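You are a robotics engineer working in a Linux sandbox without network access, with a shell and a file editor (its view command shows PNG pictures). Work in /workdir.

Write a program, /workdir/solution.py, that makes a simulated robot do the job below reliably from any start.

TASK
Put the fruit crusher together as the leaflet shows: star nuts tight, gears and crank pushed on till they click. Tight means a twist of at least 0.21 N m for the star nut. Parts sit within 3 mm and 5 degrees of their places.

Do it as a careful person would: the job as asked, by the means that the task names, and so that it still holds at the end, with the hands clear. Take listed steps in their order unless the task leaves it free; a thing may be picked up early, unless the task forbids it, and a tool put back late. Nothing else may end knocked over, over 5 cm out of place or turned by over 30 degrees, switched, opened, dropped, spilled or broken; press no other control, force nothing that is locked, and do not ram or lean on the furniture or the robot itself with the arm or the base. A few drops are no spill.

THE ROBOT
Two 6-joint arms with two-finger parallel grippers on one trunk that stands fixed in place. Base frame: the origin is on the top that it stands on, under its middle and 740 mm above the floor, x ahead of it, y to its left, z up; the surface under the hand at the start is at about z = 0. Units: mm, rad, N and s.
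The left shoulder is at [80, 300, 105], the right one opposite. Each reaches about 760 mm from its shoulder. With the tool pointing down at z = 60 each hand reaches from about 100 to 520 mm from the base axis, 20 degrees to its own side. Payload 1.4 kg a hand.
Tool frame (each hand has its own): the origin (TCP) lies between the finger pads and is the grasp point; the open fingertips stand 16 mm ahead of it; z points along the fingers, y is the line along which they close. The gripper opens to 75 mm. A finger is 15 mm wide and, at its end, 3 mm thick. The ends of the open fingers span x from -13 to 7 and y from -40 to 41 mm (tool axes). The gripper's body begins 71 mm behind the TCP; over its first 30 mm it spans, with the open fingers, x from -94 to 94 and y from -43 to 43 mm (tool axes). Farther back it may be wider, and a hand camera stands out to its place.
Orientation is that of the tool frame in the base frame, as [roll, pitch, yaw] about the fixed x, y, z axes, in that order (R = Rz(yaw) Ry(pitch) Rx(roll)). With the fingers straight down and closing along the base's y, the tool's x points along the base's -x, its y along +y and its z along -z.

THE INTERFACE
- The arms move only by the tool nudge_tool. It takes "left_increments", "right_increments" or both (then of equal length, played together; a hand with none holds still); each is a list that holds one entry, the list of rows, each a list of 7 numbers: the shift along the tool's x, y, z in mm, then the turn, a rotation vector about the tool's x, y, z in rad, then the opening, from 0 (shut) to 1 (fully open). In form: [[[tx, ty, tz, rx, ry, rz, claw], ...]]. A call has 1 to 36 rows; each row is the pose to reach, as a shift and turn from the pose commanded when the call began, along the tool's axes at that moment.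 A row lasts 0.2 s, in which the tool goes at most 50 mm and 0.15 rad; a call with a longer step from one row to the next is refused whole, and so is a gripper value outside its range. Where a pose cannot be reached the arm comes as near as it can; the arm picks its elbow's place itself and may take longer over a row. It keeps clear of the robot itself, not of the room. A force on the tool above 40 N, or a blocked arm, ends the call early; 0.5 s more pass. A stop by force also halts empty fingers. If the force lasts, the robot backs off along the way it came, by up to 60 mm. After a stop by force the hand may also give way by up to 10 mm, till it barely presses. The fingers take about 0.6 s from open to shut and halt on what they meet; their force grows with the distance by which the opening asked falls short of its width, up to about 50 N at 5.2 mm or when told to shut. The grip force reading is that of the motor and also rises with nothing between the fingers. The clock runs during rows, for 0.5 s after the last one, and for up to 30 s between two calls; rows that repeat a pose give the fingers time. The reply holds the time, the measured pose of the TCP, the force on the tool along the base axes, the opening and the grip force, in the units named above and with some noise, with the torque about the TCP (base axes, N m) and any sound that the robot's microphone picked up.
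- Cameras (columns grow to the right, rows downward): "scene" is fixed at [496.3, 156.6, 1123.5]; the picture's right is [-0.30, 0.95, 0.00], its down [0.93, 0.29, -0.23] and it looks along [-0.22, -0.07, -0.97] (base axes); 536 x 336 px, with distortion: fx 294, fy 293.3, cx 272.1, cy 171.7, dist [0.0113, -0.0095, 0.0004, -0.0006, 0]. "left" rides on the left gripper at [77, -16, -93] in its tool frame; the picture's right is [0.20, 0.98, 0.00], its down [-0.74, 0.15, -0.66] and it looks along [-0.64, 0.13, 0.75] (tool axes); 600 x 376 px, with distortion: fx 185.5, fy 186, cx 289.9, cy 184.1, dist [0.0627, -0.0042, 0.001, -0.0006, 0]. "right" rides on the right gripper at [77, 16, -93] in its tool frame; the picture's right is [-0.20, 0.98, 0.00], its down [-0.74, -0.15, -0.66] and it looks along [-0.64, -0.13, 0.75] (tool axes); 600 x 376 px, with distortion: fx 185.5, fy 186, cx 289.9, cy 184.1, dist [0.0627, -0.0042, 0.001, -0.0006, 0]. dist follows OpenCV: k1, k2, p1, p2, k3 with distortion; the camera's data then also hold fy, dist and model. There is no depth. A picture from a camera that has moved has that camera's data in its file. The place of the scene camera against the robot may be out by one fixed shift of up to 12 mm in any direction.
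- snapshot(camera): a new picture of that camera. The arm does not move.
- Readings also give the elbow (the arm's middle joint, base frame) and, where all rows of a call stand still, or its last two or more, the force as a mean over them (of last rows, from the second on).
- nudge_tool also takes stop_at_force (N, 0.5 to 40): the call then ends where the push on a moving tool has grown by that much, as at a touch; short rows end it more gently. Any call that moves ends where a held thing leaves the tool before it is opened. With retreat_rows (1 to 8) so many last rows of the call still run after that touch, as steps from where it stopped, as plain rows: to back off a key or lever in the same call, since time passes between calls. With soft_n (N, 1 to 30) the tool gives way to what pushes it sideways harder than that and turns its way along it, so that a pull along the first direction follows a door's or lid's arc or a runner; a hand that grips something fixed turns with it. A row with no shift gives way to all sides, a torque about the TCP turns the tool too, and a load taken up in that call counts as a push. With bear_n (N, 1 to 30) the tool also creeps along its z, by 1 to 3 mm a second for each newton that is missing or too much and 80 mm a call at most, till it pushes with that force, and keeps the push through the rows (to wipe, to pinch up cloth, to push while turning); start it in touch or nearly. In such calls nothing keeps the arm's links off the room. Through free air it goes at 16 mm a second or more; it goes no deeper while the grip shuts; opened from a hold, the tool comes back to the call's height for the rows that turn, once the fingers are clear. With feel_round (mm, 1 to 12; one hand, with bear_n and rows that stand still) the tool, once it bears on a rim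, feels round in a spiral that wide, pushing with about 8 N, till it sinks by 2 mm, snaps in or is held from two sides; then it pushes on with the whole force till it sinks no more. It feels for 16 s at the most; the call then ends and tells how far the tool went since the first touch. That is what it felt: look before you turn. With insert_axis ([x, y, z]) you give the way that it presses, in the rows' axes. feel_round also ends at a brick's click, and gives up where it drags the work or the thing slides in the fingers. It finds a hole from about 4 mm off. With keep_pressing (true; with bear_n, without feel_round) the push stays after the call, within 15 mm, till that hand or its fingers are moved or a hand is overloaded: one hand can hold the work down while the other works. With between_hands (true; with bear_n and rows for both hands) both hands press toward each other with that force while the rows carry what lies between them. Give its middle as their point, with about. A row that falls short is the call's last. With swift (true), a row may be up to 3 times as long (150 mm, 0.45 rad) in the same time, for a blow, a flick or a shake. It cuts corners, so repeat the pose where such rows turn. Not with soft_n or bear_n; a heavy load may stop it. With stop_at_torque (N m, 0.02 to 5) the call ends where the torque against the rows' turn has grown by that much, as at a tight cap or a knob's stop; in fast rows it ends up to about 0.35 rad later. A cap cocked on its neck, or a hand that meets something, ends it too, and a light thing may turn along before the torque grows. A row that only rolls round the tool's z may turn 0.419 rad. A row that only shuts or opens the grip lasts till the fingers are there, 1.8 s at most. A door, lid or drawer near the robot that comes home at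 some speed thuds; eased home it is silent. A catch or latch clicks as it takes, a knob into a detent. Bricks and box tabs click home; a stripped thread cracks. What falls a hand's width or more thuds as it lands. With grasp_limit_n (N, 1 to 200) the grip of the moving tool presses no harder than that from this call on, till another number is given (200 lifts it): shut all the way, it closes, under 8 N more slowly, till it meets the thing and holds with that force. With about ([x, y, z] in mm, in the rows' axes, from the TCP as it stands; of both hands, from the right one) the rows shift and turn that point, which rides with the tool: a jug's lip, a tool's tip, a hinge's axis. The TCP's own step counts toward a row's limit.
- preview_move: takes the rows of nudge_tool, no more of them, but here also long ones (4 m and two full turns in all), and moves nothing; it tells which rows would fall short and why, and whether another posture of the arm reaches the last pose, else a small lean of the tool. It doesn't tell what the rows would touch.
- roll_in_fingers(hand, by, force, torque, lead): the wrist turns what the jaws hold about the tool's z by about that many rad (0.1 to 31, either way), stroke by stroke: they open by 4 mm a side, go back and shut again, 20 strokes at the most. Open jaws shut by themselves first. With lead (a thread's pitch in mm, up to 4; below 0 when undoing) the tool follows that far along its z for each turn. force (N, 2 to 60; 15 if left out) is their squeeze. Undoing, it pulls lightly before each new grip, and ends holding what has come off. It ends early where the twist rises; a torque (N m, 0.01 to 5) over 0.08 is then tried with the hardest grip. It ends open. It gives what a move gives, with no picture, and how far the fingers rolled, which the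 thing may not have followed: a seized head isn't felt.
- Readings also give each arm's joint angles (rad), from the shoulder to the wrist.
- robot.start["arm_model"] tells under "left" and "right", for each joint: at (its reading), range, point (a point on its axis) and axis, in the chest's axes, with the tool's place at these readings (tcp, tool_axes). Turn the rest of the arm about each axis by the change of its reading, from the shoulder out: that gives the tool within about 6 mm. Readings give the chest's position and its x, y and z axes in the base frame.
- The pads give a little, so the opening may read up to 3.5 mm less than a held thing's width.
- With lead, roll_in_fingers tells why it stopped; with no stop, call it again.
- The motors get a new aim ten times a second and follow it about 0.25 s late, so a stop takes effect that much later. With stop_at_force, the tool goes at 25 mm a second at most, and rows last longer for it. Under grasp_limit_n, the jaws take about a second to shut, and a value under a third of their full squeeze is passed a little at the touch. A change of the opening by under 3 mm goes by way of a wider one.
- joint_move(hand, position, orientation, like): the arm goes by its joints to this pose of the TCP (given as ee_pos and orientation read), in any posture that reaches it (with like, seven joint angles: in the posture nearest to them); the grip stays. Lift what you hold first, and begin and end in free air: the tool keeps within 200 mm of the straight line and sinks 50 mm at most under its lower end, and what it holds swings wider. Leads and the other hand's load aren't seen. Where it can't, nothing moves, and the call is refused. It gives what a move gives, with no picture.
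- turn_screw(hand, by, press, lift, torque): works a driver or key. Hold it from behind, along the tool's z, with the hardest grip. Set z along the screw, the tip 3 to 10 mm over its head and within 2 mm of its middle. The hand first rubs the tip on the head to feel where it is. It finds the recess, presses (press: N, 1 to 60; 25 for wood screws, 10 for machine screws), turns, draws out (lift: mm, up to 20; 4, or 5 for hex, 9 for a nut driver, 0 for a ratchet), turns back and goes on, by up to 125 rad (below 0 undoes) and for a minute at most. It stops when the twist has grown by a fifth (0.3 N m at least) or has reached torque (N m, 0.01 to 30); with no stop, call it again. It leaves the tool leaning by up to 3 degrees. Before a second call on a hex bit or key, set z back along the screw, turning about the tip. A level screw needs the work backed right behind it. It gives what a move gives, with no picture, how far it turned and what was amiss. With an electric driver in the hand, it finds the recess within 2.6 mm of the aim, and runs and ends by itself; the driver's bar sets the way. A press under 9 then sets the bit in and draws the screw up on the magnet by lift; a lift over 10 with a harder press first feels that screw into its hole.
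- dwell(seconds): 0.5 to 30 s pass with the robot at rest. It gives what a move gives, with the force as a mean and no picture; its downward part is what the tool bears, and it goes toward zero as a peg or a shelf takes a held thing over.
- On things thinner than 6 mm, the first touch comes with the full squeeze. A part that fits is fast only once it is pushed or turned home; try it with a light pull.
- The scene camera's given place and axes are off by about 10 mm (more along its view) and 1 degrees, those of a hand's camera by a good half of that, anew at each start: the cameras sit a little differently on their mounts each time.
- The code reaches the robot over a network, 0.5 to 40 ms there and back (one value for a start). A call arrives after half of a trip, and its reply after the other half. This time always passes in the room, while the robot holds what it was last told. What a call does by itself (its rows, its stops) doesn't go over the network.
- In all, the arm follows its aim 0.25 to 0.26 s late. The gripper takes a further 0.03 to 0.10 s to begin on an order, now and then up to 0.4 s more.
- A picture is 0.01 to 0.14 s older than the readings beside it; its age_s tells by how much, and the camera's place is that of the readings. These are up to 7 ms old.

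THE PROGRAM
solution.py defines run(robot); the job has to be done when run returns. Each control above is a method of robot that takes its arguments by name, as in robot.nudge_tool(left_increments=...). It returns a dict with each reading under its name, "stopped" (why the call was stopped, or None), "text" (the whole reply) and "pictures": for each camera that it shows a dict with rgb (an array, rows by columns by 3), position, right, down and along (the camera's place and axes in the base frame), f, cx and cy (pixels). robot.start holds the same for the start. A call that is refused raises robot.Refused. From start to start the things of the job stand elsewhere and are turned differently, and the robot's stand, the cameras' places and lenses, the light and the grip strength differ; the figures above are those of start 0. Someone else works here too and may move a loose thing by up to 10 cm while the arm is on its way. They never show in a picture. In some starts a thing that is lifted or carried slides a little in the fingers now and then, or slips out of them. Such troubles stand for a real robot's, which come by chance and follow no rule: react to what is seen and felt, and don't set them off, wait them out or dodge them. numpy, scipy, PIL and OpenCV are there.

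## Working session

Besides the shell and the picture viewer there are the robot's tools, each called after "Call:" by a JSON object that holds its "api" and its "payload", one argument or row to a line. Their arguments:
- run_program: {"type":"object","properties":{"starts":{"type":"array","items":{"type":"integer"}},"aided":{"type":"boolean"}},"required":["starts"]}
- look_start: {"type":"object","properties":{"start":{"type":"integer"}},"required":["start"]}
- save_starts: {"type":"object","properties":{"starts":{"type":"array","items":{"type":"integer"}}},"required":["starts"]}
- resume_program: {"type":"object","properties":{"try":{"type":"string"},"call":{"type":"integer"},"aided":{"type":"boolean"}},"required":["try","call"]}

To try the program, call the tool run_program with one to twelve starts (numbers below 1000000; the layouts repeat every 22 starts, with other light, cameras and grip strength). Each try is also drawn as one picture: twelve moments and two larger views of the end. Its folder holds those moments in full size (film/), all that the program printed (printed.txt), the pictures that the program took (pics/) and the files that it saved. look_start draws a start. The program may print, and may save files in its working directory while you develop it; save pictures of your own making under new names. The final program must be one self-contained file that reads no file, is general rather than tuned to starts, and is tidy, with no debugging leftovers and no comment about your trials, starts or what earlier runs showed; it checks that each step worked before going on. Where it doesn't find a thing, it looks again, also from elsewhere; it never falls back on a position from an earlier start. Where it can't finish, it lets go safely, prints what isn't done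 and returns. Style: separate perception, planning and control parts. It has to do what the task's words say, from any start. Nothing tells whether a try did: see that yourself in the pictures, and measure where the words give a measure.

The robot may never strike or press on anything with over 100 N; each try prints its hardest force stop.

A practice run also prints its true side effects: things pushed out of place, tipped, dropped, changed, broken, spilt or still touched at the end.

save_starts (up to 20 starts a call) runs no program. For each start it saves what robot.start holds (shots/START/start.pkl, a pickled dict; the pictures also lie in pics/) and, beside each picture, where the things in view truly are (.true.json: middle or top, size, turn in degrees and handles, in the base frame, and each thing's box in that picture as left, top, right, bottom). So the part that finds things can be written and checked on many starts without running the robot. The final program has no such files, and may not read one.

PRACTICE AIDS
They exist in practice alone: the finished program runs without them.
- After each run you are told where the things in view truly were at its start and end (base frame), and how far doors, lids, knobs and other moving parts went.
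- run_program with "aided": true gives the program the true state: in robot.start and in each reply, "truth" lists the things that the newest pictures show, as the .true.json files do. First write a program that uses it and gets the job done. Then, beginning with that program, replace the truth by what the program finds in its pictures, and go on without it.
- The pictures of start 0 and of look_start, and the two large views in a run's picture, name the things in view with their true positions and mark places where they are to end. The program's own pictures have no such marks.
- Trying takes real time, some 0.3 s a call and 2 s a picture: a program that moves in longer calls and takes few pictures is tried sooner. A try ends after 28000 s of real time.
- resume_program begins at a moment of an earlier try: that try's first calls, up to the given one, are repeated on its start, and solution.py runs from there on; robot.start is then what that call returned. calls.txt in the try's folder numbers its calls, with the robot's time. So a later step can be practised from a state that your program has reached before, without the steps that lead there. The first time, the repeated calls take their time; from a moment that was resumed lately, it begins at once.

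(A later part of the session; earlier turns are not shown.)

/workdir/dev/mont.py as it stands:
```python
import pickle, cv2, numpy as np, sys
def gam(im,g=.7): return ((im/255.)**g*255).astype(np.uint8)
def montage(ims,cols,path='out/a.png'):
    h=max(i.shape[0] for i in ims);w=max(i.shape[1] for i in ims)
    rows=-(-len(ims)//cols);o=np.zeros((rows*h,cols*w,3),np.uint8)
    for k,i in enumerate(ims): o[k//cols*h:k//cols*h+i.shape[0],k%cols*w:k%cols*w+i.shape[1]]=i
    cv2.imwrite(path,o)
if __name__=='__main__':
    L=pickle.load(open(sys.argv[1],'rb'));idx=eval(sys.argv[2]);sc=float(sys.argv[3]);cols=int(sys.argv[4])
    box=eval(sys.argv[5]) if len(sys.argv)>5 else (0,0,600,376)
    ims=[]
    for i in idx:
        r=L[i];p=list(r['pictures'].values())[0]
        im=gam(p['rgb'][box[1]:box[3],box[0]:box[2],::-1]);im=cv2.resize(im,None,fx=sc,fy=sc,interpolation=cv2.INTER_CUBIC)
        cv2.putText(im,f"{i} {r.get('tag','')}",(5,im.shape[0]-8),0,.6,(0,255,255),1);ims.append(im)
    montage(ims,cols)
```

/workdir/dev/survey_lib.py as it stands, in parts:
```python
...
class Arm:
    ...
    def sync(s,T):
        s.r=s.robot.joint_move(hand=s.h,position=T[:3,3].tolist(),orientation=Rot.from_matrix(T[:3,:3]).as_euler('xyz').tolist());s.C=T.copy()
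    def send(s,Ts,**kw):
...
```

View /workdir/out/a.png

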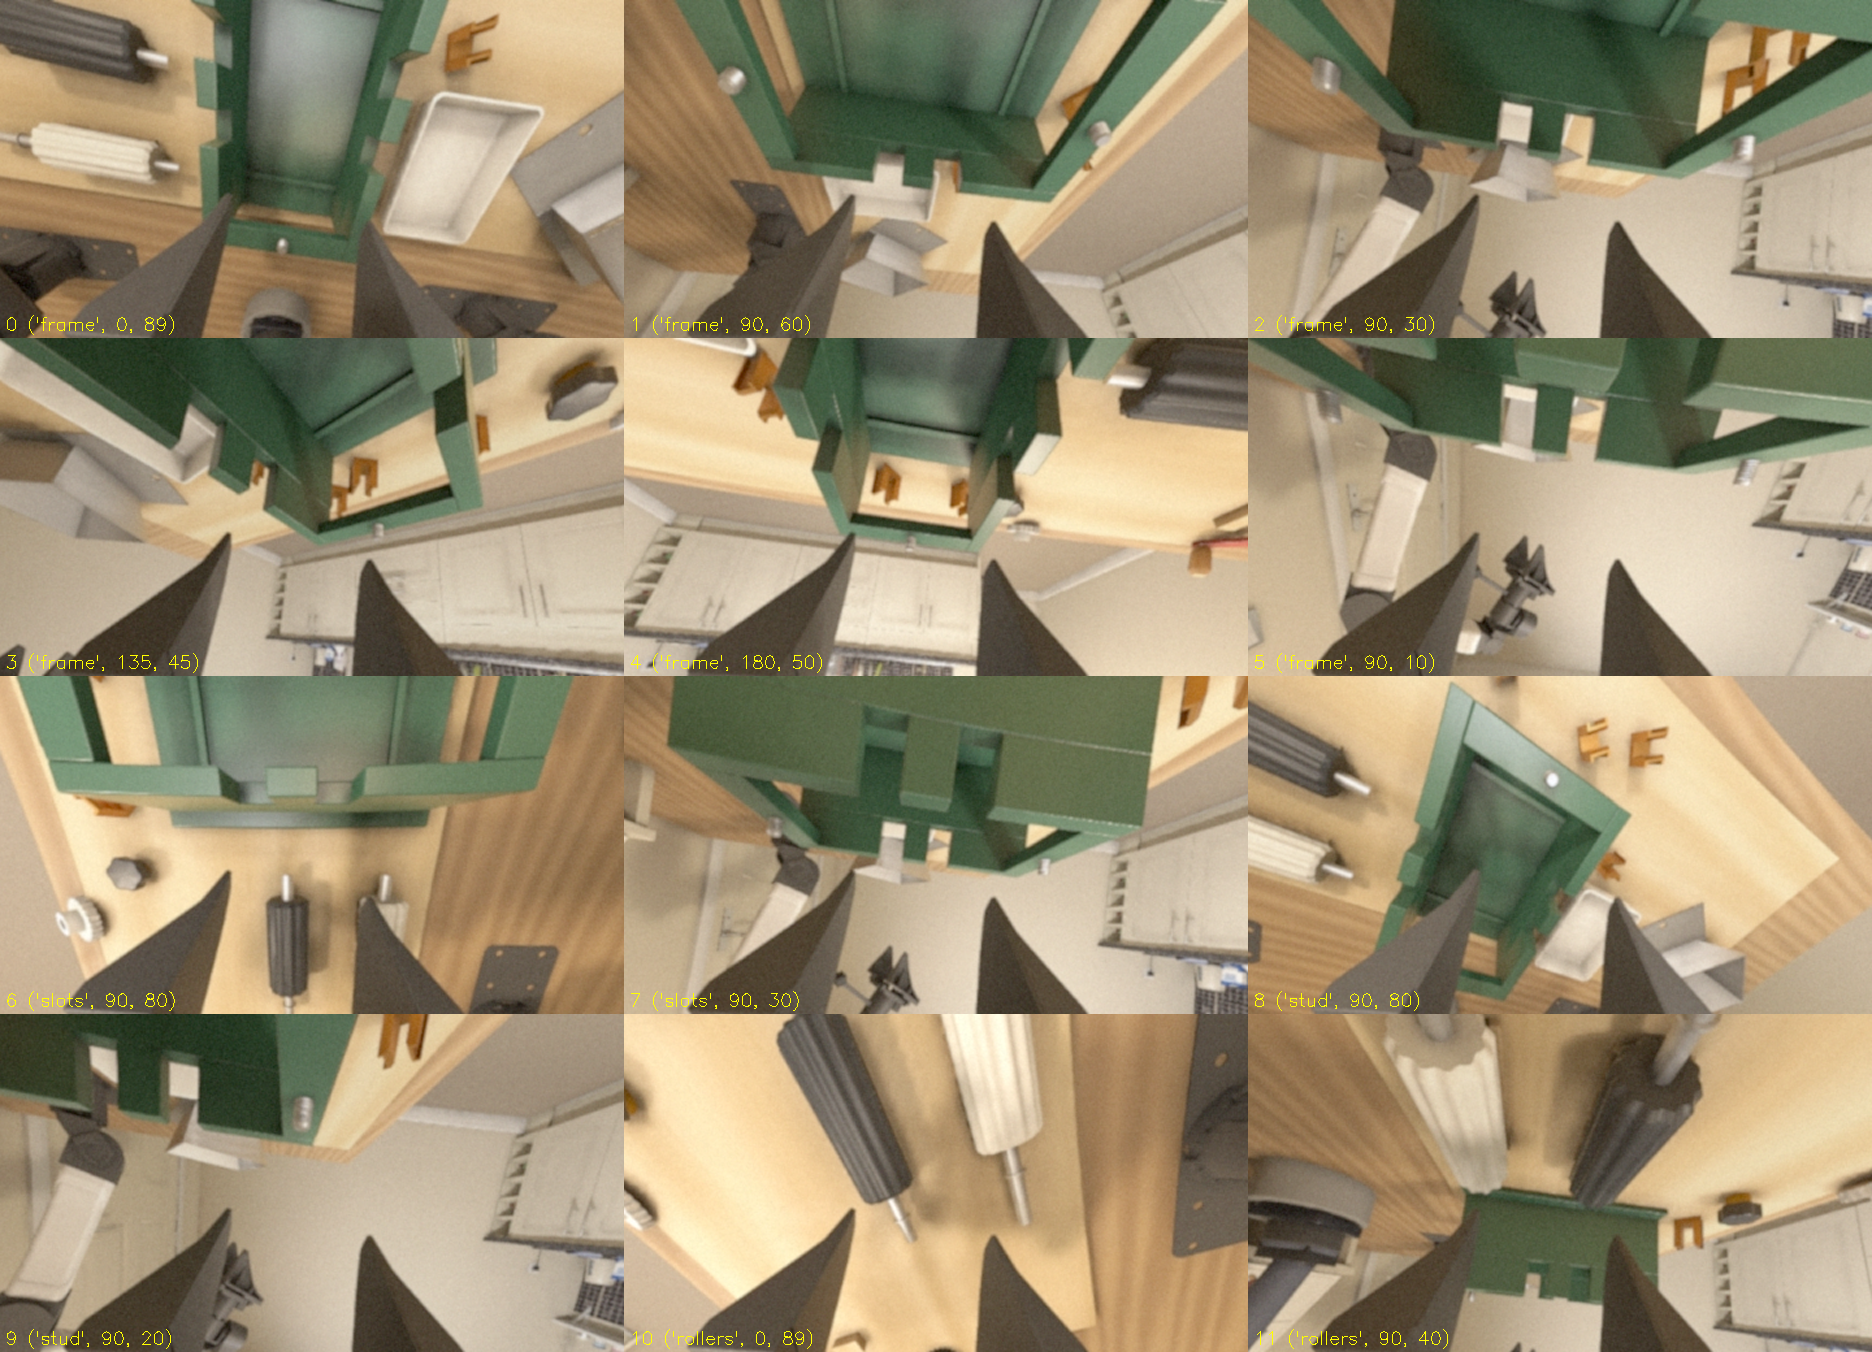

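```bash
cd /workdir; python3 dev/mont.py runs/004_start0/log.pkl "[12,26,27,28,29,30,31,24,25]" 1.3 3 "(60,0,540,240)"; python3 - <<'E'
import pickle,json,cv2,numpy as np,collections
for s in range(20):
    d=pickle.load(open(f'shots/{s}/start.pkl','rb'))
    o=[]
    for c in ('left','right','scene'):
        g=d['pictures'][c]['rgb'].astype(np.float32).mean(2)
        gx=np.hypot(cv2.Sobel(g,-1,1,0),cv2.Sobel(g,-1,0,1));gb=cv2.GaussianBlur(g,(0,0),1.5);gy=np.hypot(cv2.Sobel(gb,-1,1,0),cv2.Sobel(gb,-1,0,1))
        m=gy>np.percentile(gy,99)
        n=np.median(np.abs(cv2.Laplacian(g,-1)))/3
        o.append(f"{c[0]} sh{gx[m].mean()/gy[m].mean():.2f} n{n:.1f} b{g.mean():.0f} f{d['pictures'][c]['f']:.0f}")
    T=json.load(open(f'shots/{s}/pics/000_scene.true.json'))['things']
    by=collections.defaultdict(list)
    for t in T: by[t['name']].append(t)
    F=by['crusher frame'][0]
    odd=[(t['name'][:7],t['tilt']) for t in T if t.get('tilt',0)>5 and 'roller' not in t['name'] and (t['name'],t['tilt'])!=('crank',14)]
    print(s,*o,F['centre'][:2],F['yaw'],odd,len([t for t in T if 'size' in t]))
E
```

```text
0 l sh1.44 n1.6 b114 f186 r sh1.50 n0.6 b124 f186 s sh1.70 n1.4 b122 f294 [290.0, 10.0] 90.0 [('white g', 31)] 15
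1 l sh1.58 n0.8 b135 f186 r sh1.62 n1.2 b115 f186 s sh1.77 n1.6 b129 f380 [290.0, -40.0] 90.0 [('white g', 30), ('black g', 30)] 15
2 l sh1.60 n0.7 b102 f186 r sh1.61 n0.6 b108 f186 s sh1.58 n2.1 b95 f413 [290.0, 110.0] 90.0 [('bearing', 90), ('black g', 34)] 15
3 l sh1.57 n0.8 b125 f186 r sh1.47 n1.6 b115 f186 s sh1.59 n1.3 b113 f414 [290.0, 60.0] 90.0 [('bearing', 90), ('star nu', 180)] 15
4 l sh1.59 n0.9 b132 f186 r sh1.59 n1.6 b112 f186 s sh1.59 n2.0 b98 f289 [290.0, -40.0] 90.0 [('white g', 31)] 15
5 l sh1.53 n0.7 b97 f186 r sh1.43 n1.7 b110 f186 s sh1.72 n1.2 b102 f313 [290.0, 10.0] 90.0 [('white g', 32), ('black g', 18)] 15
6 l sh1.66 n1.4 b98 f186 r sh1.60 n0.6 b96 f186 s sh1.73 n2.0 b90 f318 [290.0, 110.0] 90.0 [('bearing', 90), ('star nu', 94)] 14
7 l sh1.58 n0.7 b100 f186 r sh1.59 n1.2 b110 f186 s sh1.51 n1.3 b114 f318 [290.0, 10.0] 90.0 [] 15
8 l sh1.65 n0.6 b121 f186 r sh1.43 n0.6 b104 f186 s sh1.74 n1.3 b93 f457 [290.0, 10.0] 90.0 [] 15
9 l sh1.45 n0.6 b103 f186 r sh1.62 n0.8 b118 f186 s sh1.51 n1.0 b87 f403 [290.0, 60.0] 90.0 [('black g', 18)] 15
10 l sh1.72 n1.6 b103 f186 r sh1.54 n1.3 b104 f186 s sh1.57 n0.9 b99 f389 [290.0, -40.0] 90.0 [('white g', 32)] 15
11 l sh1.59 n1.1 b98 f186 r sh1.69 n1.7 b109 f186 s sh1.65 n1.2 b90 f333 [290.0, 110.0] 90.0 [('bearing', 90), ('white g', 33)] 15
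12 l sh1.61 n0.7 b96 f186 r sh1.64 n0.7 b78 f186 s sh1.53 n0.8 b96 f370 [290.0, 10.0] 90.0 [] 15
13 l sh1.61 n0.9 b101 f186 r sh1.72 n0.9 b106 f186 s sh1.58 n1.1 b110 f316 [290.0, 110.0] 90.0 [] 15
14 l sh1.83 n1.9 b102 f186 r sh1.55 n0.9 b110 f186 s sh1.47 n1.4 b93 f294 [290.0, 110.0] 90.0 [('bearing', 90), ('crank', 88)] 15
15 l sh1.60 n1.2 b91 f186 r sh1.49 n1.7 b99 f186 s sh1.60 n1.3 b109 f417 [290.0, 10.0] 90.0 [('crank', 88)] 15
16 l sh1.57 n0.9 b104 f186 r sh1.62 n0.7 b119 f186 s sh1.66 n1.2 b106 f278 [290.0, -40.0] 90.0 [('bearing', 90), ('black g', 22)] 15
17 l sh1.70 n0.6 b96 f186 r sh1.59 n1.4 b101 f186 s sh1.58 n1.0 b88 f395 [290.0, 10.0] 90.0 [('bearing', 90), ('white g', 21)] 14
18 l sh1.69 n1.2 b138 f186 r sh1.57 n0.8 b96 f186 s sh1.55 n1.3 b99 f415 [290.0, 110.0] 90.0 [('star nu', 69), ('star nu', 180)] 15
19 l sh1.69 n1.6 b136 f186 r sh1.70 n1.8 b117 f186 s sh1.58 n1.2 b116 f457 [290.0, 10.0] 90.0 [('bearing', 90)] 15
```

View /workdir/out/a.png

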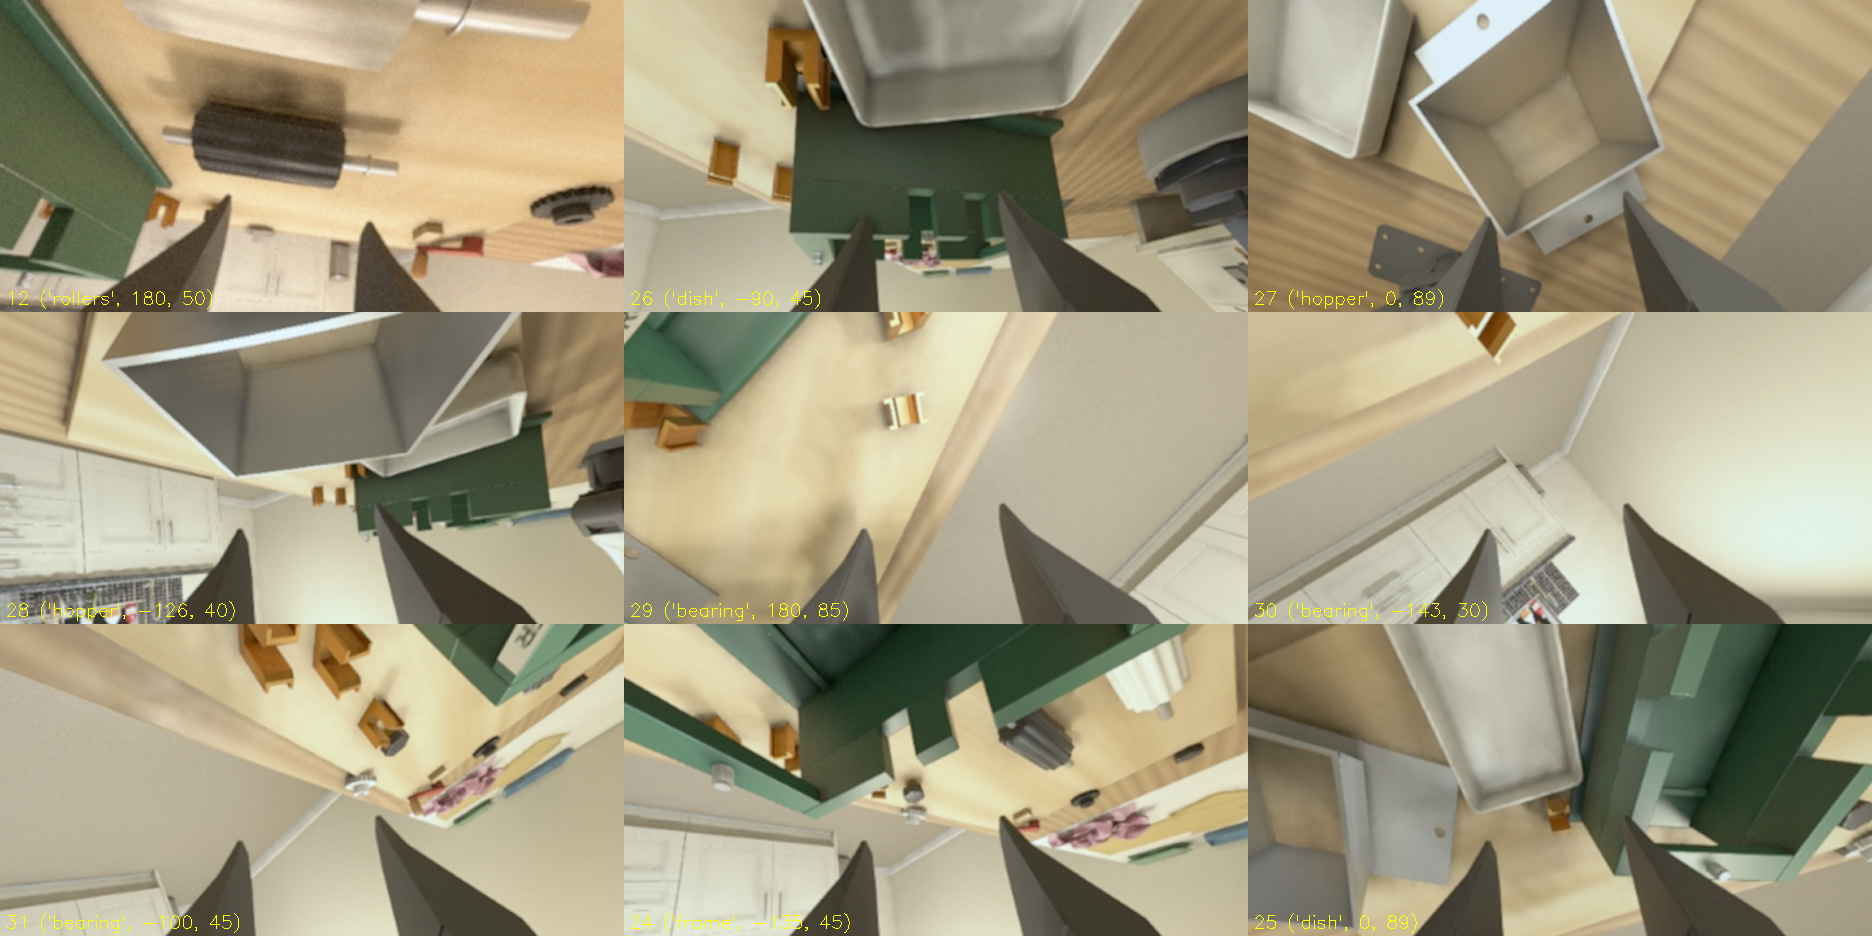

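```bash
cd /workdir
mkdir -p src; cat > src/a_geometry.py <<'E'
"""Assembles the fruit crusher: dish, bearings, rollers, hopper, star nuts, gears, crank."""
import itertools
import math

import cv2
import numpy as np
from scipy.spatial import cKDTree
from scipy.spatial.transform import Rotation

# ======================================================================
# Geometry: poses are 4 x 4 matrices, lengths are mm, angles are rad
# ======================================================================

X, Y, Z = np.eye(3)
PI = math.pi
DEG = PI / 180


def unit(v):
    v = np.asarray(v, float)
    return v / np.maximum(np.linalg.norm(v, axis=-1, keepdims=True), 1e-12)


def norm(v):
    return float(np.linalg.norm(v))


def wrap(angle, period=2 * PI):
    return (angle + period / 2) % period - period / 2


def pose(rotation=None, position=(0, 0, 0)):
    t = np.eye(4)
    if rotation is not None:
        t[:3, :3] = rotation
    t[:3, 3] = position
    return t


def shift(x=0.0, y=0.0, z=0.0):
    return pose(None, (x, y, z))


def turn(vector):
    return pose(cv2.Rodrigues(np.asarray(vector, float))[0])


def rot_x(a):
    c, s = math.cos(a), math.sin(a)
    return np.array([[1, 0, 0, 0], [0, c, -s, 0], [0, s, c, 0], [0, 0, 0, 1.0]])


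def rot_y(a):
    c, s = math.cos(a), math.sin(a)
    return np.array([[c, 0, s, 0], [0, 1, 0, 0], [-s, 0, c, 0], [0, 0, 0, 1.0]])


def rot_z(a):
    c, s = math.cos(a), math.sin(a)
    return np.array([[c, -s, 0, 0], [s, c, 0, 0], [0, 0, 1, 0], [0, 0, 0, 1.0]])


def inverse(t):
    return pose(t[:3, :3].T, -t[:3, :3].T @ t[:3, 3])


def apply(t, points):
    return np.asarray(points, float) @ t[:3, :3].T + t[:3, 3]


def rotation_vector(t):
    r = t[:3, :3]
    v = np.array([r[2, 1] - r[1, 2], r[0, 2] - r[2, 0], r[1, 0] - r[0, 1]]) / 2
    sine, cosine = math.sqrt(v @ v), (r[0, 0] + r[1, 1] + r[2, 2] - 1) / 2
    if cosine < -0.9:
        return Rotation.from_matrix(r).as_rotvec()
    return v * (math.atan2(sine, cosine) / sine if sine > 1e-9 else 1.0)


def from_twist(v):
    """The pose that is shifted by v[:3] and turned by the rotation vector v[3:]."""
    t = turn(v[3:])
    t[:3, 3] = v[:3]
    return t


def to_twist(t):
    return np.concatenate([t[:3, 3], rotation_vector(t)])


def difference(a, b):
    """Distance and angle between two poses."""
    v = to_twist(inverse(a) @ b)
    return norm(v[:3]), norm(v[3:])


def between(a, b, fraction):
    return a @ from_twist(to_twist(inverse(a) @ b) * fraction)


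def moved(t, offset):
    """The pose t, shifted along the axes that it is given in."""
    return pose(t[:3, :3], t[:3, 3] + offset)


def axes_pose(z, x, position=(0, 0, 0)):
    """The pose with this z axis whose x axis is nearest to x."""
    z = unit(z)
    x = unit(np.asarray(x, float) - z * np.dot(x, z))
    return pose(np.column_stack([x, np.cross(z, x), z]), position)


def heading(angle):
    return np.array([math.cos(angle), math.sin(angle), 0.0])


def yaw_of(v):
    return math.atan2(v[1], v[0])


def angle_between(a, b):
    return math.acos(np.clip(unit(a) @ unit(b), -1, 1))

E
cat > src/b_solids.py <<'E'

# ======================================================================
# Shapes: every thing is a union of convex solids
# ======================================================================

class Solid:
    """The convex solid between two polygons with equally many corners."""

    def __init__(self, first, second, smooth=False, tint=None):
        self.first, self.second = np.array(first, float), np.array(second, float)
        self.smooth, self.tint = smooth, tint
        a, b, n = self.first, self.second, len(first)
        self.corners = np.vstack([a, b])
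        a_next, b_next = np.roll(a, -1, 0), np.roll(b, -1, 0)
        normals = unit(np.vstack([np.cross(b_next - a, b - a_next),
                                  np.cross(a - a[0], a_next - a[0]).sum(0),
                                  np.cross(b - b[0], b_next - b[0]).sum(0)]))
        middles = np.vstack([(a + a_next + b + b_next) / 4, a.mean(0), b.mean(0)])
        self.middle = self.corners.mean(0)
        self.radius = np.linalg.norm(self.corners - self.middle, axis=1).max()
        self.normals = normals * np.sign(((middles - self.middle) * normals).sum(1))[:, None]
        self.offsets = (self.normals * middles).sum(1)
        side = np.arange(n)
        self.starts, self.ends = np.vstack([a, b, a]), np.vstack([a_next, b_next, b])
        self.faces = np.vstack([np.c_[side, side * 0 + n], np.c_[side, side * 0 + n + 1], np.c_[side, side - 1] % n])
        self.sharp = np.r_[np.ones(2 * n, bool), np.full(n, not smooth)]

    def placed(self, t):
        return Solid(apply(t, self.first), apply(t, self.second), self.smooth, self.tint)

    def outside_by(self, points):
        """A lower bound of the distance to the solid; below zero inside it."""
        return (points @ self.normals.T - self.offsets).max(-1)

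    def hides(self, eye, points, margin):
        """Which points lie behind the solid, grown by margin, as seen from the eye."""
        rays = points - eye
        along = np.clip(rays @ (self.middle - eye) / (rays * rays).sum(1), 0, 1)
        near = np.linalg.norm(eye + along[:, None] * rays - self.middle, axis=1) < self.radius + 2 * abs(margin)
        rate = rays[near] @ self.normals.T
        rate[np.abs(rate) < 1e-9] = 1e-9
        crossing = (self.offsets + margin - self.normals @ eye) / rate
        enters = np.where(rate < 0, crossing, 0).max(1, initial=0)
        leaves = np.where(rate > 0, crossing, 1).min(1, initial=1)
        near[near] = enters < leaves
        return near


def prism(outline, z0, z1, top=None, **look):
    top = outline if top is None else top
    return Solid(np.c_[outline, np.full(len(outline), z0)], np.c_[top, np.full(len(top), z1)], **look)


def rectangle(x0, x1, y0, y1):
    return np.array([[x0, y0], [x1, y0], [x1, y1], [x0, y1]], float)


def box(x0, x1, y0, y1, z0, z1, **look):
    return prism(rectangle(x0, x1, y0, y1), z0, z1, **look)


def circle(radius, corners=20, phase=0.0):
    a = phase + np.arange(corners) * 2 * PI / corners
    return radius * np.c_[np.cos(a), np.sin(a)]


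def cylinder(radius, z0, z1, top_radius=None, at=(0, 0), corners=20, **look):
    grow = 2 / (1 + math.cos(PI / corners))
    top = circle(grow * (top_radius or radius), corners) + at
    return prism(circle(grow * radius, corners) + at, z0, z1, top, smooth=True, **look)


def walls(inner, outer, z0, z1, inner_top=None, outer_top=None, **look):
    """The solids that fill the space between two closed outlines."""
    inner_top = inner if inner_top is None else inner_top
    outer_top = outer if outer_top is None else outer_top
    return [prism([inner[i - 1], inner[i], outer[i], outer[i - 1]], z0, z1,
                  [inner_top[i - 1], inner_top[i], outer_top[i], outer_top[i - 1]], **look)
            for i in range(len(inner))]


class Shape:
    """Solids, and points along those of their edges that can show in a picture."""

    def __init__(self, solids, spacing=2.0, like=None):
        self.solids = solids
        self.corners = np.vstack([s.corners for s in solids])
        self.middle = (self.corners.min(0) + self.corners.max(0)) / 2
        self.radius = np.linalg.norm(self.corners - self.middle, axis=1).max()
        starts, ends = np.vstack([s.starts for s in solids]), np.vstack([s.ends for s in solids])
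        lengths = np.linalg.norm(ends - starts, axis=1)
        self.counts = like.counts if like else np.maximum(np.round(lengths / spacing), 1).astype(int)
        edge = np.repeat(np.arange(len(starts)), self.counts)
        fraction = np.concatenate([(np.arange(n) + 0.5) / n for n in self.counts])
        points = starts[edge] + fraction[:, None] * (ends - starts)[edge]
        directions = unit(ends - starts)[edge]
        normals = np.vstack([s.normals[s.faces] for s in solids])[edge]
        self.kept = like.kept if like else self._is_crease(points, directions, normals[:, 0])
        self.points, self.directions, self.normals = points[self.kept], directions[self.kept], normals[self.kept]
        edge = edge[self.kept]
        self.lengths = (lengths / self.counts)[edge]
        self.sharp = np.concatenate([s.sharp for s in solids])[edge]
        self.owner = np.repeat(np.arange(len(solids)), [len(s.starts) for s in solids])[edge]

    def _is_crease(self, points, directions, normals):
        """Leaves out edges that are buried, or are only a seam in a flat face."""
        a = (np.arange(16) + 0.5) * PI / 8
        ring = np.cos(a)[:, None, None] * normals + np.sin(a)[:, None, None] * np.cross(directions, normals)
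        filled = (self.outside_by(points + 0.2 * ring) < 1e-3).sum(0)
        touching = sum(s.outside_by(points) < 0.05 for s in self.solids)
        return (filled < 15) & ((touching == 1) | (np.abs(filled - 8) > 1))

    def outside_by(self, points):
        return np.min([s.outside_by(points) for s in self.solids], axis=0)

    def hides(self, eye, points, margin=-0.08):
        hidden = np.zeros(len(points), bool)
        for solid in self.solids:
            hidden[~hidden] = solid.hides(eye, points[~hidden], margin)
        return hidden

    def edges_seen_from(self, eye):
        """Indices of the edge points that are in sight, and which of them lie on an outline."""
        facing = np.einsum("nkj,nj->nk", self.normals, eye - self.points) > 0
        outline = facing[:, 0] != facing[:, 1]
        index = np.flatnonzero(outline | (self.sharp & facing[:, 0]))
        index = index[~self.hides(eye, self.points[index])]
        return index, outline[index]

E
cat > dev/vis0.py <<'E'
# development-only fitting (shape measurement)
import pickle,sys
exec(open('/workdir/src/a_geometry.py').read());exec(open('/workdir/src/b_solids.py').read())
sys.path.insert(0,'/workdir/dev')
from mont import montage,gam
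np.set_printoptions(precision=3,suppress=True,linewidth=200)
class Pic:
    def __init__(s,p):
        s.rgb=p['rgb'];s.T=pose(Rotation.from_matrix(np.c_[p['right'],p['down'],p['along']]).as_matrix(),p['position']);s.f=np.array([p['f'],p['fy']]);s.c=np.array([p['cx'],p['cy']]);s.dist=np.array(p['dist'])
        s.img=cv2.GaussianBlur(s.rgb.astype(np.float32),(0,0),.6);s.h,s.w=s.rgb.shape[:2]
    def proj(s,P):
        z=np.maximum(P[...,2],1e-3);x=P[...,0]/z;y=P[...,1]/z;k1,k2,p1,p2,_=s.dist;r2=np.minimum(x*x+y*y,6);g=1+k1*r2+k2*r2*r2
        return np.stack([x*g+2*p1*x*y+p2*(r2+2*x*x),y*g+p1*(r2+2*y*y)+2*p2*x*y],-1)*s.f+s.c
    def ray(s,uv):
        K=np.array([[s.f[0],0,s.c[0]],[0,s.f[1],s.c[1]],[0,0,1]])
        p=cv2.undistortPointsIter(np.array(uv,float).reshape(-1,1,2),K,s.dist,None,None,(3,30,1e-8)).reshape(-1,2)
        return np.c_[p,np.ones(len(p))]
def samples(pic,shape,T,mask=None):
    eye=inverse(T)[:3,3];idx,out=shape.edges_seen_from(eye)
    P=apply(T,shape.points[idx]);uv=pic.proj(P)
    ok=(P[:,2]>15)&(uv[:,0]>3)&(uv[:,0]<pic.w-4)&(uv[:,1]>3)&(uv[:,1]<pic.h-4)
    if mask is not None: ok[ok]=~mask[uv[ok,1].astype(int),uv[ok,0].astype(int)]
    idx,P,uv=idx[ok],P[ok],uv[ok]
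    t=(pic.proj(P+shape.directions[idx]@T[:3,:3].T*.1)-uv)*10;L=np.linalg.norm(t,axis=1)*shape.lengths[idx];t=unit(t)
    return idx,P,uv,np.c_[-t[:,1],t[:,0]],L
def jac(pic,P,uv,n,about):
    G=np.stack([((pic.proj(P+e*.05)-uv)*n).sum(1)*20 for e in np.eye(3)],1)
    return np.c_[G,np.cross(P-about,G)]
def profiles(pic,uv,n,R,step=.5):
    ts=np.arange(-R-1,R+1.01,step);t=np.c_[n[:,1],-n[:,0]];acc=0
    for a in (-1,0,1):
        m=(uv[:,None]+t[:,None]*a+n[:,None]*ts[None,:,None]).astype(np.float32)
        acc=acc+cv2.remap(pic.img,m[...,0],m[...,1],cv2.INTER_CUBIC,borderMode=cv2.BORDER_REPLICATE)/3
    k=int(round(.5/step)) or 1
    g=np.linalg.norm(acc[:,2*k:]-acc[:,:-2*k],axis=2)/(2*k*step)
    return ts[k:-k],g
def peaks(ts,g,sig,floor=2.5):
    m=(g[:,1:-1]>=g[:,:-2])&(g[:,1:-1]>g[:,2:])&(g[:,1:-1]>floor)
    sc=np.where(m,np.sqrt(g[:,1:-1])*np.exp(-.5*(ts[1:-1]/sig)**2),0);k=sc.argmax(1);r=np.arange(len(g));ok=sc[r,k]>0
    a,b,c=g[r,k],g[r,k+1],g[r,k+2]
    return ts[k+1]+(ts[1]-ts[0])*.5*(a-c)/np.minimum(a-2*b+c,-1e-6),np.where(ok,b,0)
def upd(T,d,about): return shift(*(about+d[:3]))@turn(d[3:])@shift(*-about)@T
def coarse(pic,shape,T,sd,mask=None,R=30,about=np.zeros(3),seed=0):
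    rng=np.random.default_rng(seed)
    idx,P,uv,n,L=samples(pic,shape,T,mask);k=rng.permutation(len(idx))[:400];P,uv,n,L=P[k],uv[k],n[k],np.minimum(L[k],6)
    J=jac(pic,P,uv,n,about);ts,g=profiles(pic,uv,n,R,1.);S=(g/(g+8)).astype(np.float32)
    mu=np.zeros(6);C=np.diag(np.array(sd)**2);r=np.arange(len(P))
    for bl in (3,2.5,2,1.5,1,.7):
        Sb=cv2.GaussianBlur(S,(0,1),bl)
        D=rng.multivariate_normal(mu,C,3000);kk=np.clip(np.rint(D@J.T-ts[0]).astype(int),0,len(ts)-1)
        sc=Sb[r,kk]@L/L.sum()-.002*((D/sd)**2).sum(1);b=D[np.argsort(-sc)[:40]];mu=b[:10].mean(0);C=np.cov(b.T)*1.2
    return upd(T,mu,about)
def fine(pic,shape,T,mask=None,sigs=(4,3,2,1.5,1,1,.7),sd=(10,10,10,.1,.1,.1),about=np.zeros(3)):
    for sig in sigs:
        idx,P,uv,n,L=samples(pic,shape,T,mask);J=jac(pic,P,uv,n,about);ts,g=profiles(pic,uv,n,2*sig+1);e,s=peaks(ts,g,sig*1.5)
        w0=s/(s+8)*np.minimum(L,4);d=np.zeros(6)
        for _ in range(5):
            w=w0/(1+((e-J@d)/(.5*sig))**2)**2;d=np.linalg.solve(J.T@(J*w[:,None])+np.diag(1/np.array(sd)**2),J.T@(w*e))
        T=upd(T,d,about)
    return T,float(((np.abs(e-J@d)<.7)*(s>0)*L).sum()/L.sum())
def draw(pic,items,box=None,sc=2,mask=None,g=.7):
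    x0,y0,x1,y1=box or (0,0,pic.w,pic.h)
    im=cv2.getRectSubPix(gam(pic.rgb[:,:,::-1],g),(x1-x0,y1-y0),((x0+x1-1)/2,(y0+y1-1)/2))
    im=cv2.resize(im,None,fx=sc,fy=sc,interpolation=cv2.INTER_CUBIC)
    for shape,T in items:
        idx,P,uv,n,L=samples(pic,shape,T,mask)
        for p in ((uv-[x0,y0]+.5)*sc-.5): cv2.circle(im,(int(p[0]*8),int(p[1]*8)),6,(255,0,255),-1,cv2.LINE_AA,3)
    return im
def fit_shape(build,par,free,obs,rounds=(2,1.5,1,1,.7,.7),spacing=2.):
    """obs: list of [pic,T,mask]; fits free shape parameters and all poses."""
    for sig in rounds:
        sh=Shape(build(par),spacing);dP=[]
        for k in free:
            dP.append((Shape(build({**par,k:par[k]+.01}),like=sh).points-sh.points)/.01)
        dP=np.array(dP);nf=len(free);N=nf+6*len(obs);rows=[];E=[];W=[]
        for i,(pic,T,mask) in enumerate(obs):
            idx,P,uv,n,L=samples(pic,sh,T,mask);J=jac(pic,P,uv,n,T[:3,3]);ts,g=profiles(pic,uv,n,2*sig+1);e,s=peaks(ts,g,sig*1.5)
            A=np.zeros((len(idx),N));A[:,:nf]=np.einsum('knj,nj->nk',dP[:,idx]@T[:3,:3].T,J[:,:3]);A[:,nf+6*i:nf+6*i+6]=J
            rows.append(A);E.append(e);W.append(s/(s+8)*np.minimum(L,4))
        A=np.vstack(rows);e=np.concatenate(E);w0=np.concatenate(W);d=np.zeros(N)
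        pr=np.diag(np.r_[np.full(nf,1.),np.tile([.1,.1,.1,100,100,100],len(obs))])
        for _ in range(6):
            w=w0/(1+((e-A@d)/(.5*sig))**2)**2;H=A.T@(A*w[:,None])+pr;d=np.linalg.solve(H,A.T@(w*e))
        for k,v in zip(free,d): par[k]+=v
        for i,o in enumerate(obs): o[1]=upd(o[1],d[nf+6*i:nf+6*i+6],o[1][:3,3].copy())
    sd=np.sqrt(np.diag(np.linalg.inv(H)))[:nf]*.5
    print(' '.join(f'{k}={par[k]:.2f}({s:.2f})' for k,s in zip(free,sd)),'inl',((np.abs(e-A@d)<.5)*w0).sum()/w0.sum())
    return Shape(build(par),spacing)
def finger_mask(h):
    m=np.zeros((376,600),np.uint8)
    a=[[(238,142),(228,215),(235,376),(80,376),(100,245),(200,165)],[(342,162),(375,205),(430,260),(470,376),(320,376),(328,190)],[(100,270),(450,270),(450,376),(100,376)]]
    for p in a:
        p=np.array(p)
        if h=='right': p[:,0]=586-p[:,0]
        cv2.fillPoly(m,[p],1)
    return cv2.dilate(m,np.ones((15,15),np.uint8))>0
E
cat > dev/f1.py <<'E'
from vis0 import *
def frame(p):
    g=type('P',(),p);S=[box(-g.L,g.L,-g.W,g.W,0,g.zb)]
    for s in (1,-1):
        y=sorted((s*g.yi,s*g.yo))
        S+=[box(-g.Lw,g.Lw,*y,g.zb,g.zs),box(-g.Lw,g.a0,*y,g.zs,g.H),box(g.a1,g.b0,*y,g.zs,g.H),box(g.b1,g.Lw,*y,g.zs,g.H)]
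        S+=[box(*sorted((s*g.c0,s*g.Lw)),-g.yi,g.yi,g.zc,g.H),cylinder(g.rs,g.H,g.zt,at=(s*g.xs,0),corners=12),box(*sorted((s*g.r0,s*g.r1)),-g.yi,g.yi,g.zb,g.zr)]
    return S
par=dict(L=108,W=75,zb=8,yi=50,yo=60,Lw=108,zs=72,H=104,a0=-31,a1=-10,b0=10,b1=31,c0=90,zc=92,rs=4,zt=116,xs=96,r0=67,r1=72,zr=13)
if __name__=='__main__':
    L=pickle.load(open('/workdir/runs/004_start0/log.pkl','rb'))
    sh=Shape(frame(par),3);obs=[];F=shift(290,10,12)
    for r in L[:10]:
        pic=Pic(r['pictures']['left']);m=finger_mask('left');T=inverse(pic.T)@F
        best=max((fine(pic,sh,coarse(pic,sh,T,[5,5,5,.04,.04,.04],m,seed=k),m) for k in range(3)),key=lambda a:a[1])
        print(best[1],to_twist(inverse(pic.T)@F@inverse(best[0]))/[1,1,1,DEG,DEG,DEG]);obs.append([pic,best[0],m])
    montage([draw(o[0],[(sh,o[1])],(0,0,600,230),1.5,o[2]) for o in obs],2,'/workdir/out/a.png')
    pickle.dump([o[1] for o in obs],open('/workdir/out/f1.pkl','wb'))
E
cd dev; time python3 f1.py
```

```text
0.48978016692119375 [ 2.682  2.695  3.623  0.853 -0.513 -0.901]
0.4355269282377135 [ 5.091 -1.933 -6.286 -0.412 -1.032 -0.413]
0.4528929713453655 [ 3.515  1.571 -1.758  1.013 -0.77  -0.957]
0.49737481906405184 [-2.274 -2.989  0.841 -0.296  0.665  1.088]
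0.4634179759689995 [-1.713 -8.073 -0.997 -2.222 -0.186  1.224]
0.4922954501977825 [-6.602  0.345 -2.636  1.288  0.735  0.966]
0.4691717056918364 [-2.067 -2.33  -3.663 -1.194  0.566 -0.322]
0.4766347983230187 [ 3.744  2.731 -2.03   1.468 -0.779 -0.103]
0.5367091481880186 [ 9.419 -6.347  3.405 -1.241 -1.911 -2.184]
0.4602582930486863 [  4.655 -10.189  -6.866  -2.411  -0.819  -0.69 ]
real	0m6.407s
user	0m11.071s
sys	0m0.489s
```

View /workdir/out/a.png

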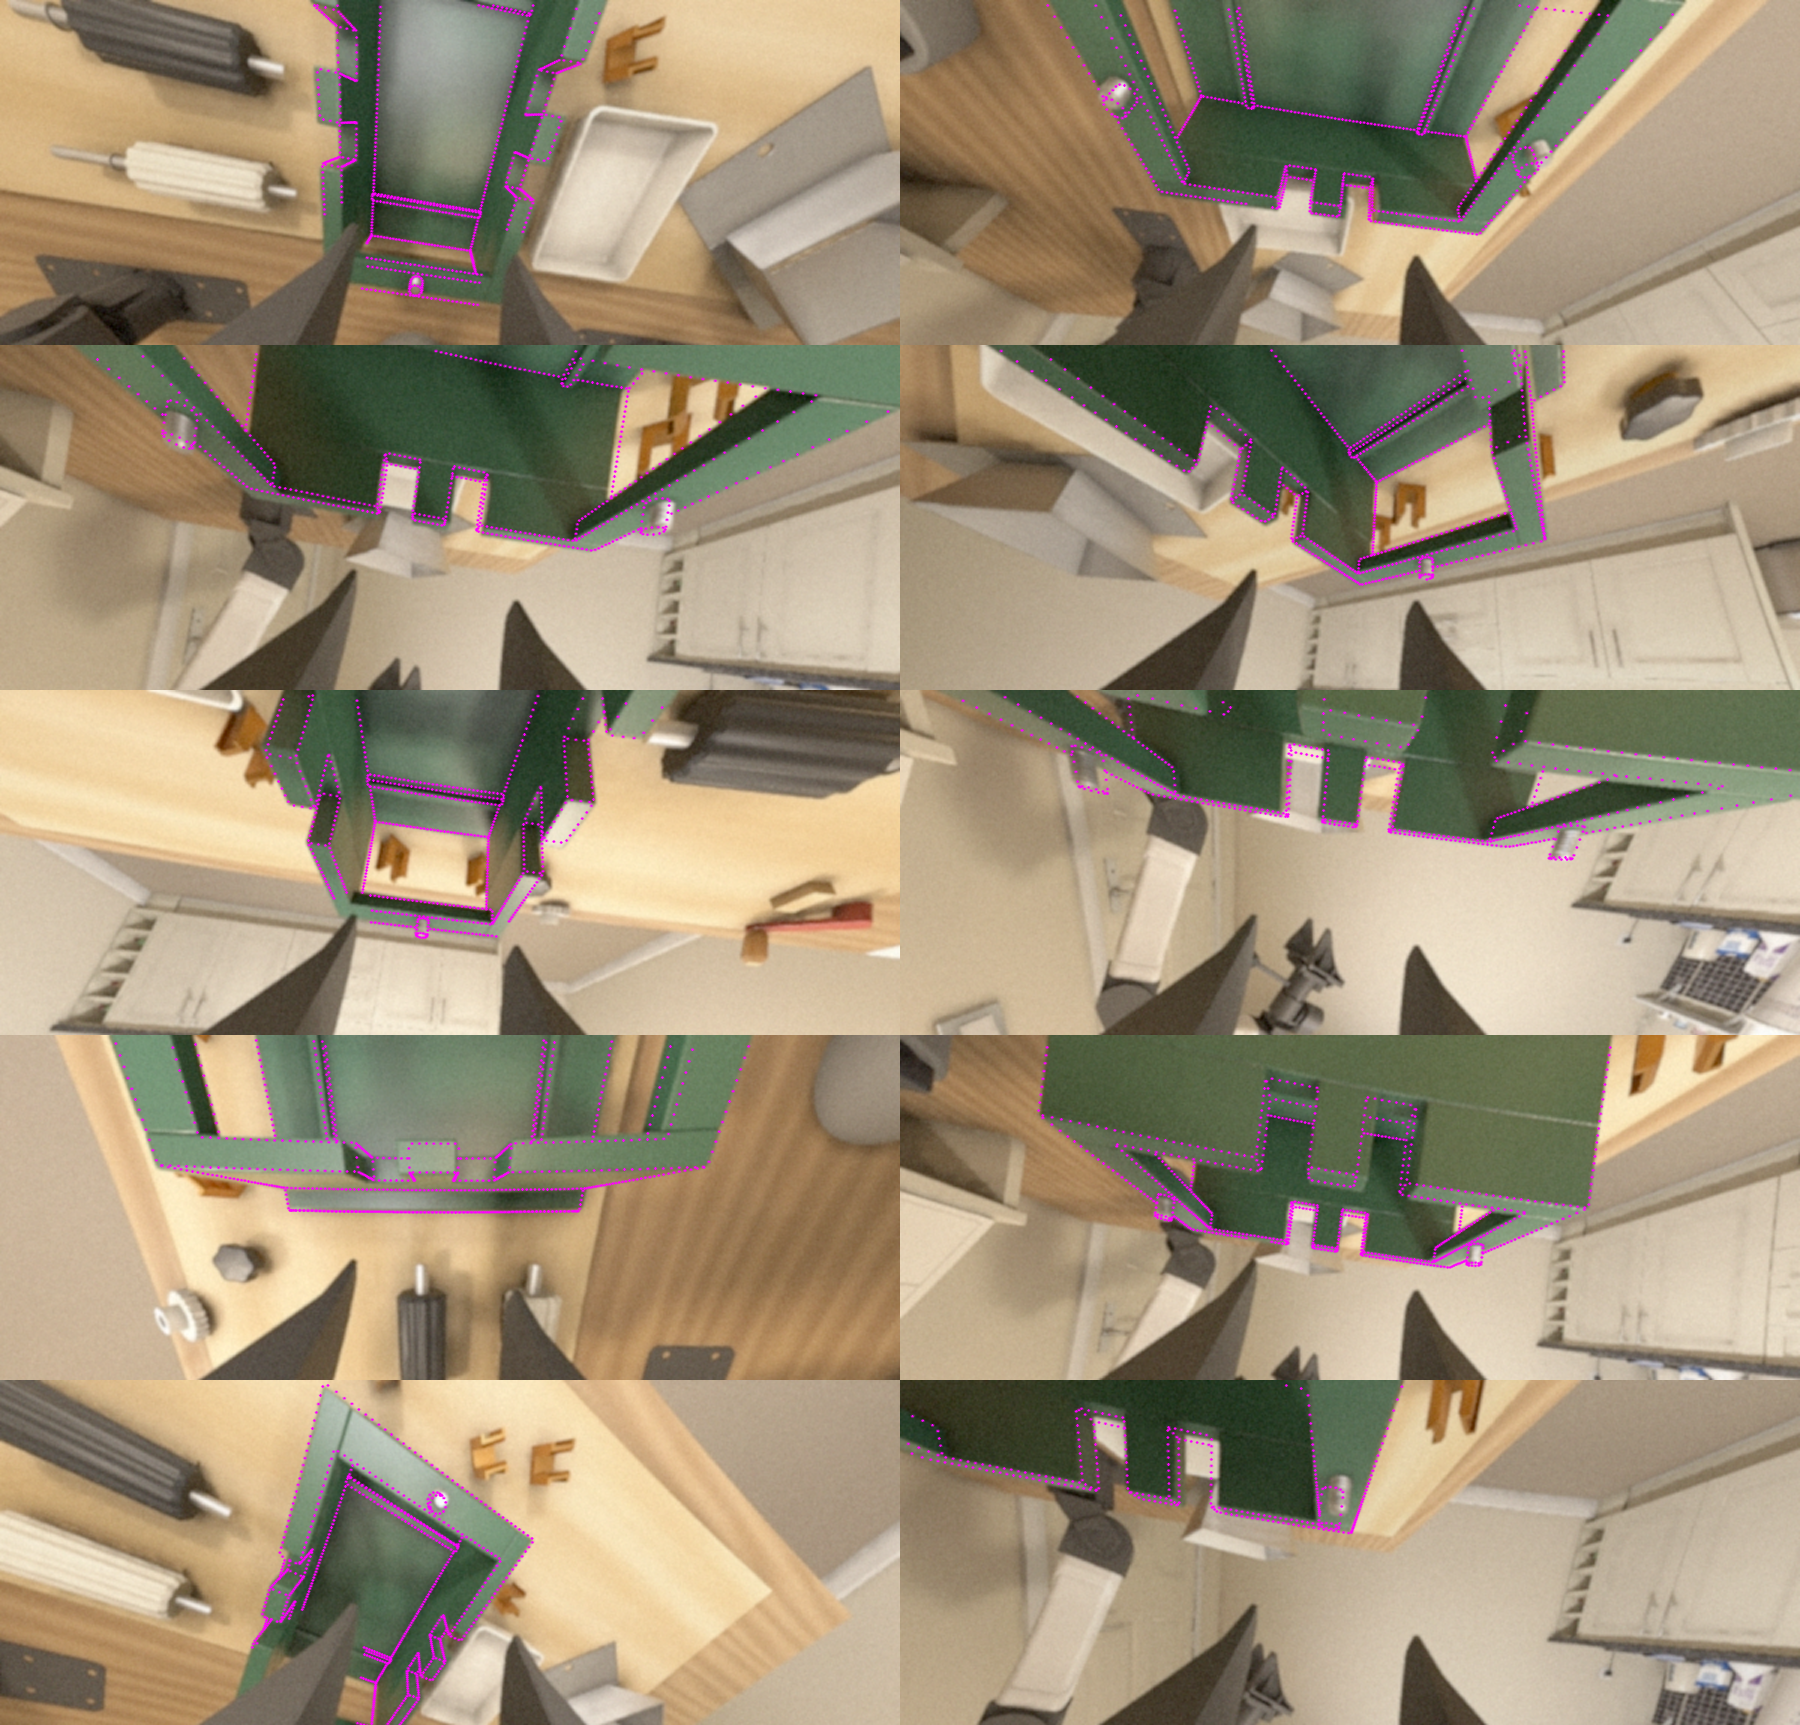

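```bash
cd /workdir/dev; export OMP_NUM_THREADS=1 OPENBLAS_NUM_THREADS=1; cat > f2.py <<'E'
from f1 import *
L=pickle.load(open('/workdir/runs/004_start0/log.pkl','rb'));Ts=pickle.load(open('/workdir/out/f1.pkl','rb'))
obs=[[Pic(r['pictures']['left']),T,finger_mask('left')] for r,T in zip(L,Ts)]
par.update(xs=99,c0=91,zs=71,a0=-31,a1=-11,b0=11,b1=31)
free=[k for k in par if k not in ('Lw','zt')]
sh=fit_shape(frame,par,free,obs,(3,3,2,2,1.5,1.5,1,1,1,.7,.7,.7),3)
F=shift(290,10,12)
for o in obs: print(to_twist(inverse(o[0].T)@F@inverse(o[1]))/[1,1,1,DEG,DEG,DEG])
montage([draw(obs[k][0],[(sh,obs[k][1])],(100,0,500,200),2.3,obs[k][2]) for k in (1,2,6,7,8,9)],2,'/workdir/out/a.png')
E
time python3 f2.py
```

```text
L=110.09(0.06) W=77.28(0.06) zb=5.36(0.09) yi=51.87(0.03) yo=63.93(0.03) zs=68.09(0.06) H=104.41(0.05) a0=-33.73(0.04) a1=-11.97(0.04) b0=11.43(0.04) b1=33.63(0.04) c0=87.76(0.03) zc=93.50(0.06) rs=3.18(0.04) xs=98.31(0.05) r0=70.84(0.12) r1=71.22(0.04) zr=9.19(0.15) inl 0.7230915940963081
[ 2.807  5.71  -2.144  0.968 -0.534 -0.882]
[-3.886  3.01  -0.922  0.857  0.511  0.718]
[-2.751 -0.261 -3.492  0.613  0.184  0.442]
[-1.951 -1.002 -5.233 -0.333  0.351  0.647]
[-2.192 -2.796 -6.433 -1.316  0.416  0.338]
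[-2.16  -0.842 -4.127  0.436 -0.033  0.254]
[ 4.243  0.202 -2.463 -1.199 -1.019 -0.523]
[-1.107 -0.073 -7.592  0.361  0.398  0.316]
[ 7.557 -1.877 -5.836 -1.335 -1.407 -1.899]
[-0.205  0.354 -4.327  0.392  0.283  0.345]
real	0m4.375s
user	0m4.139s
sys	0m0.222s
```

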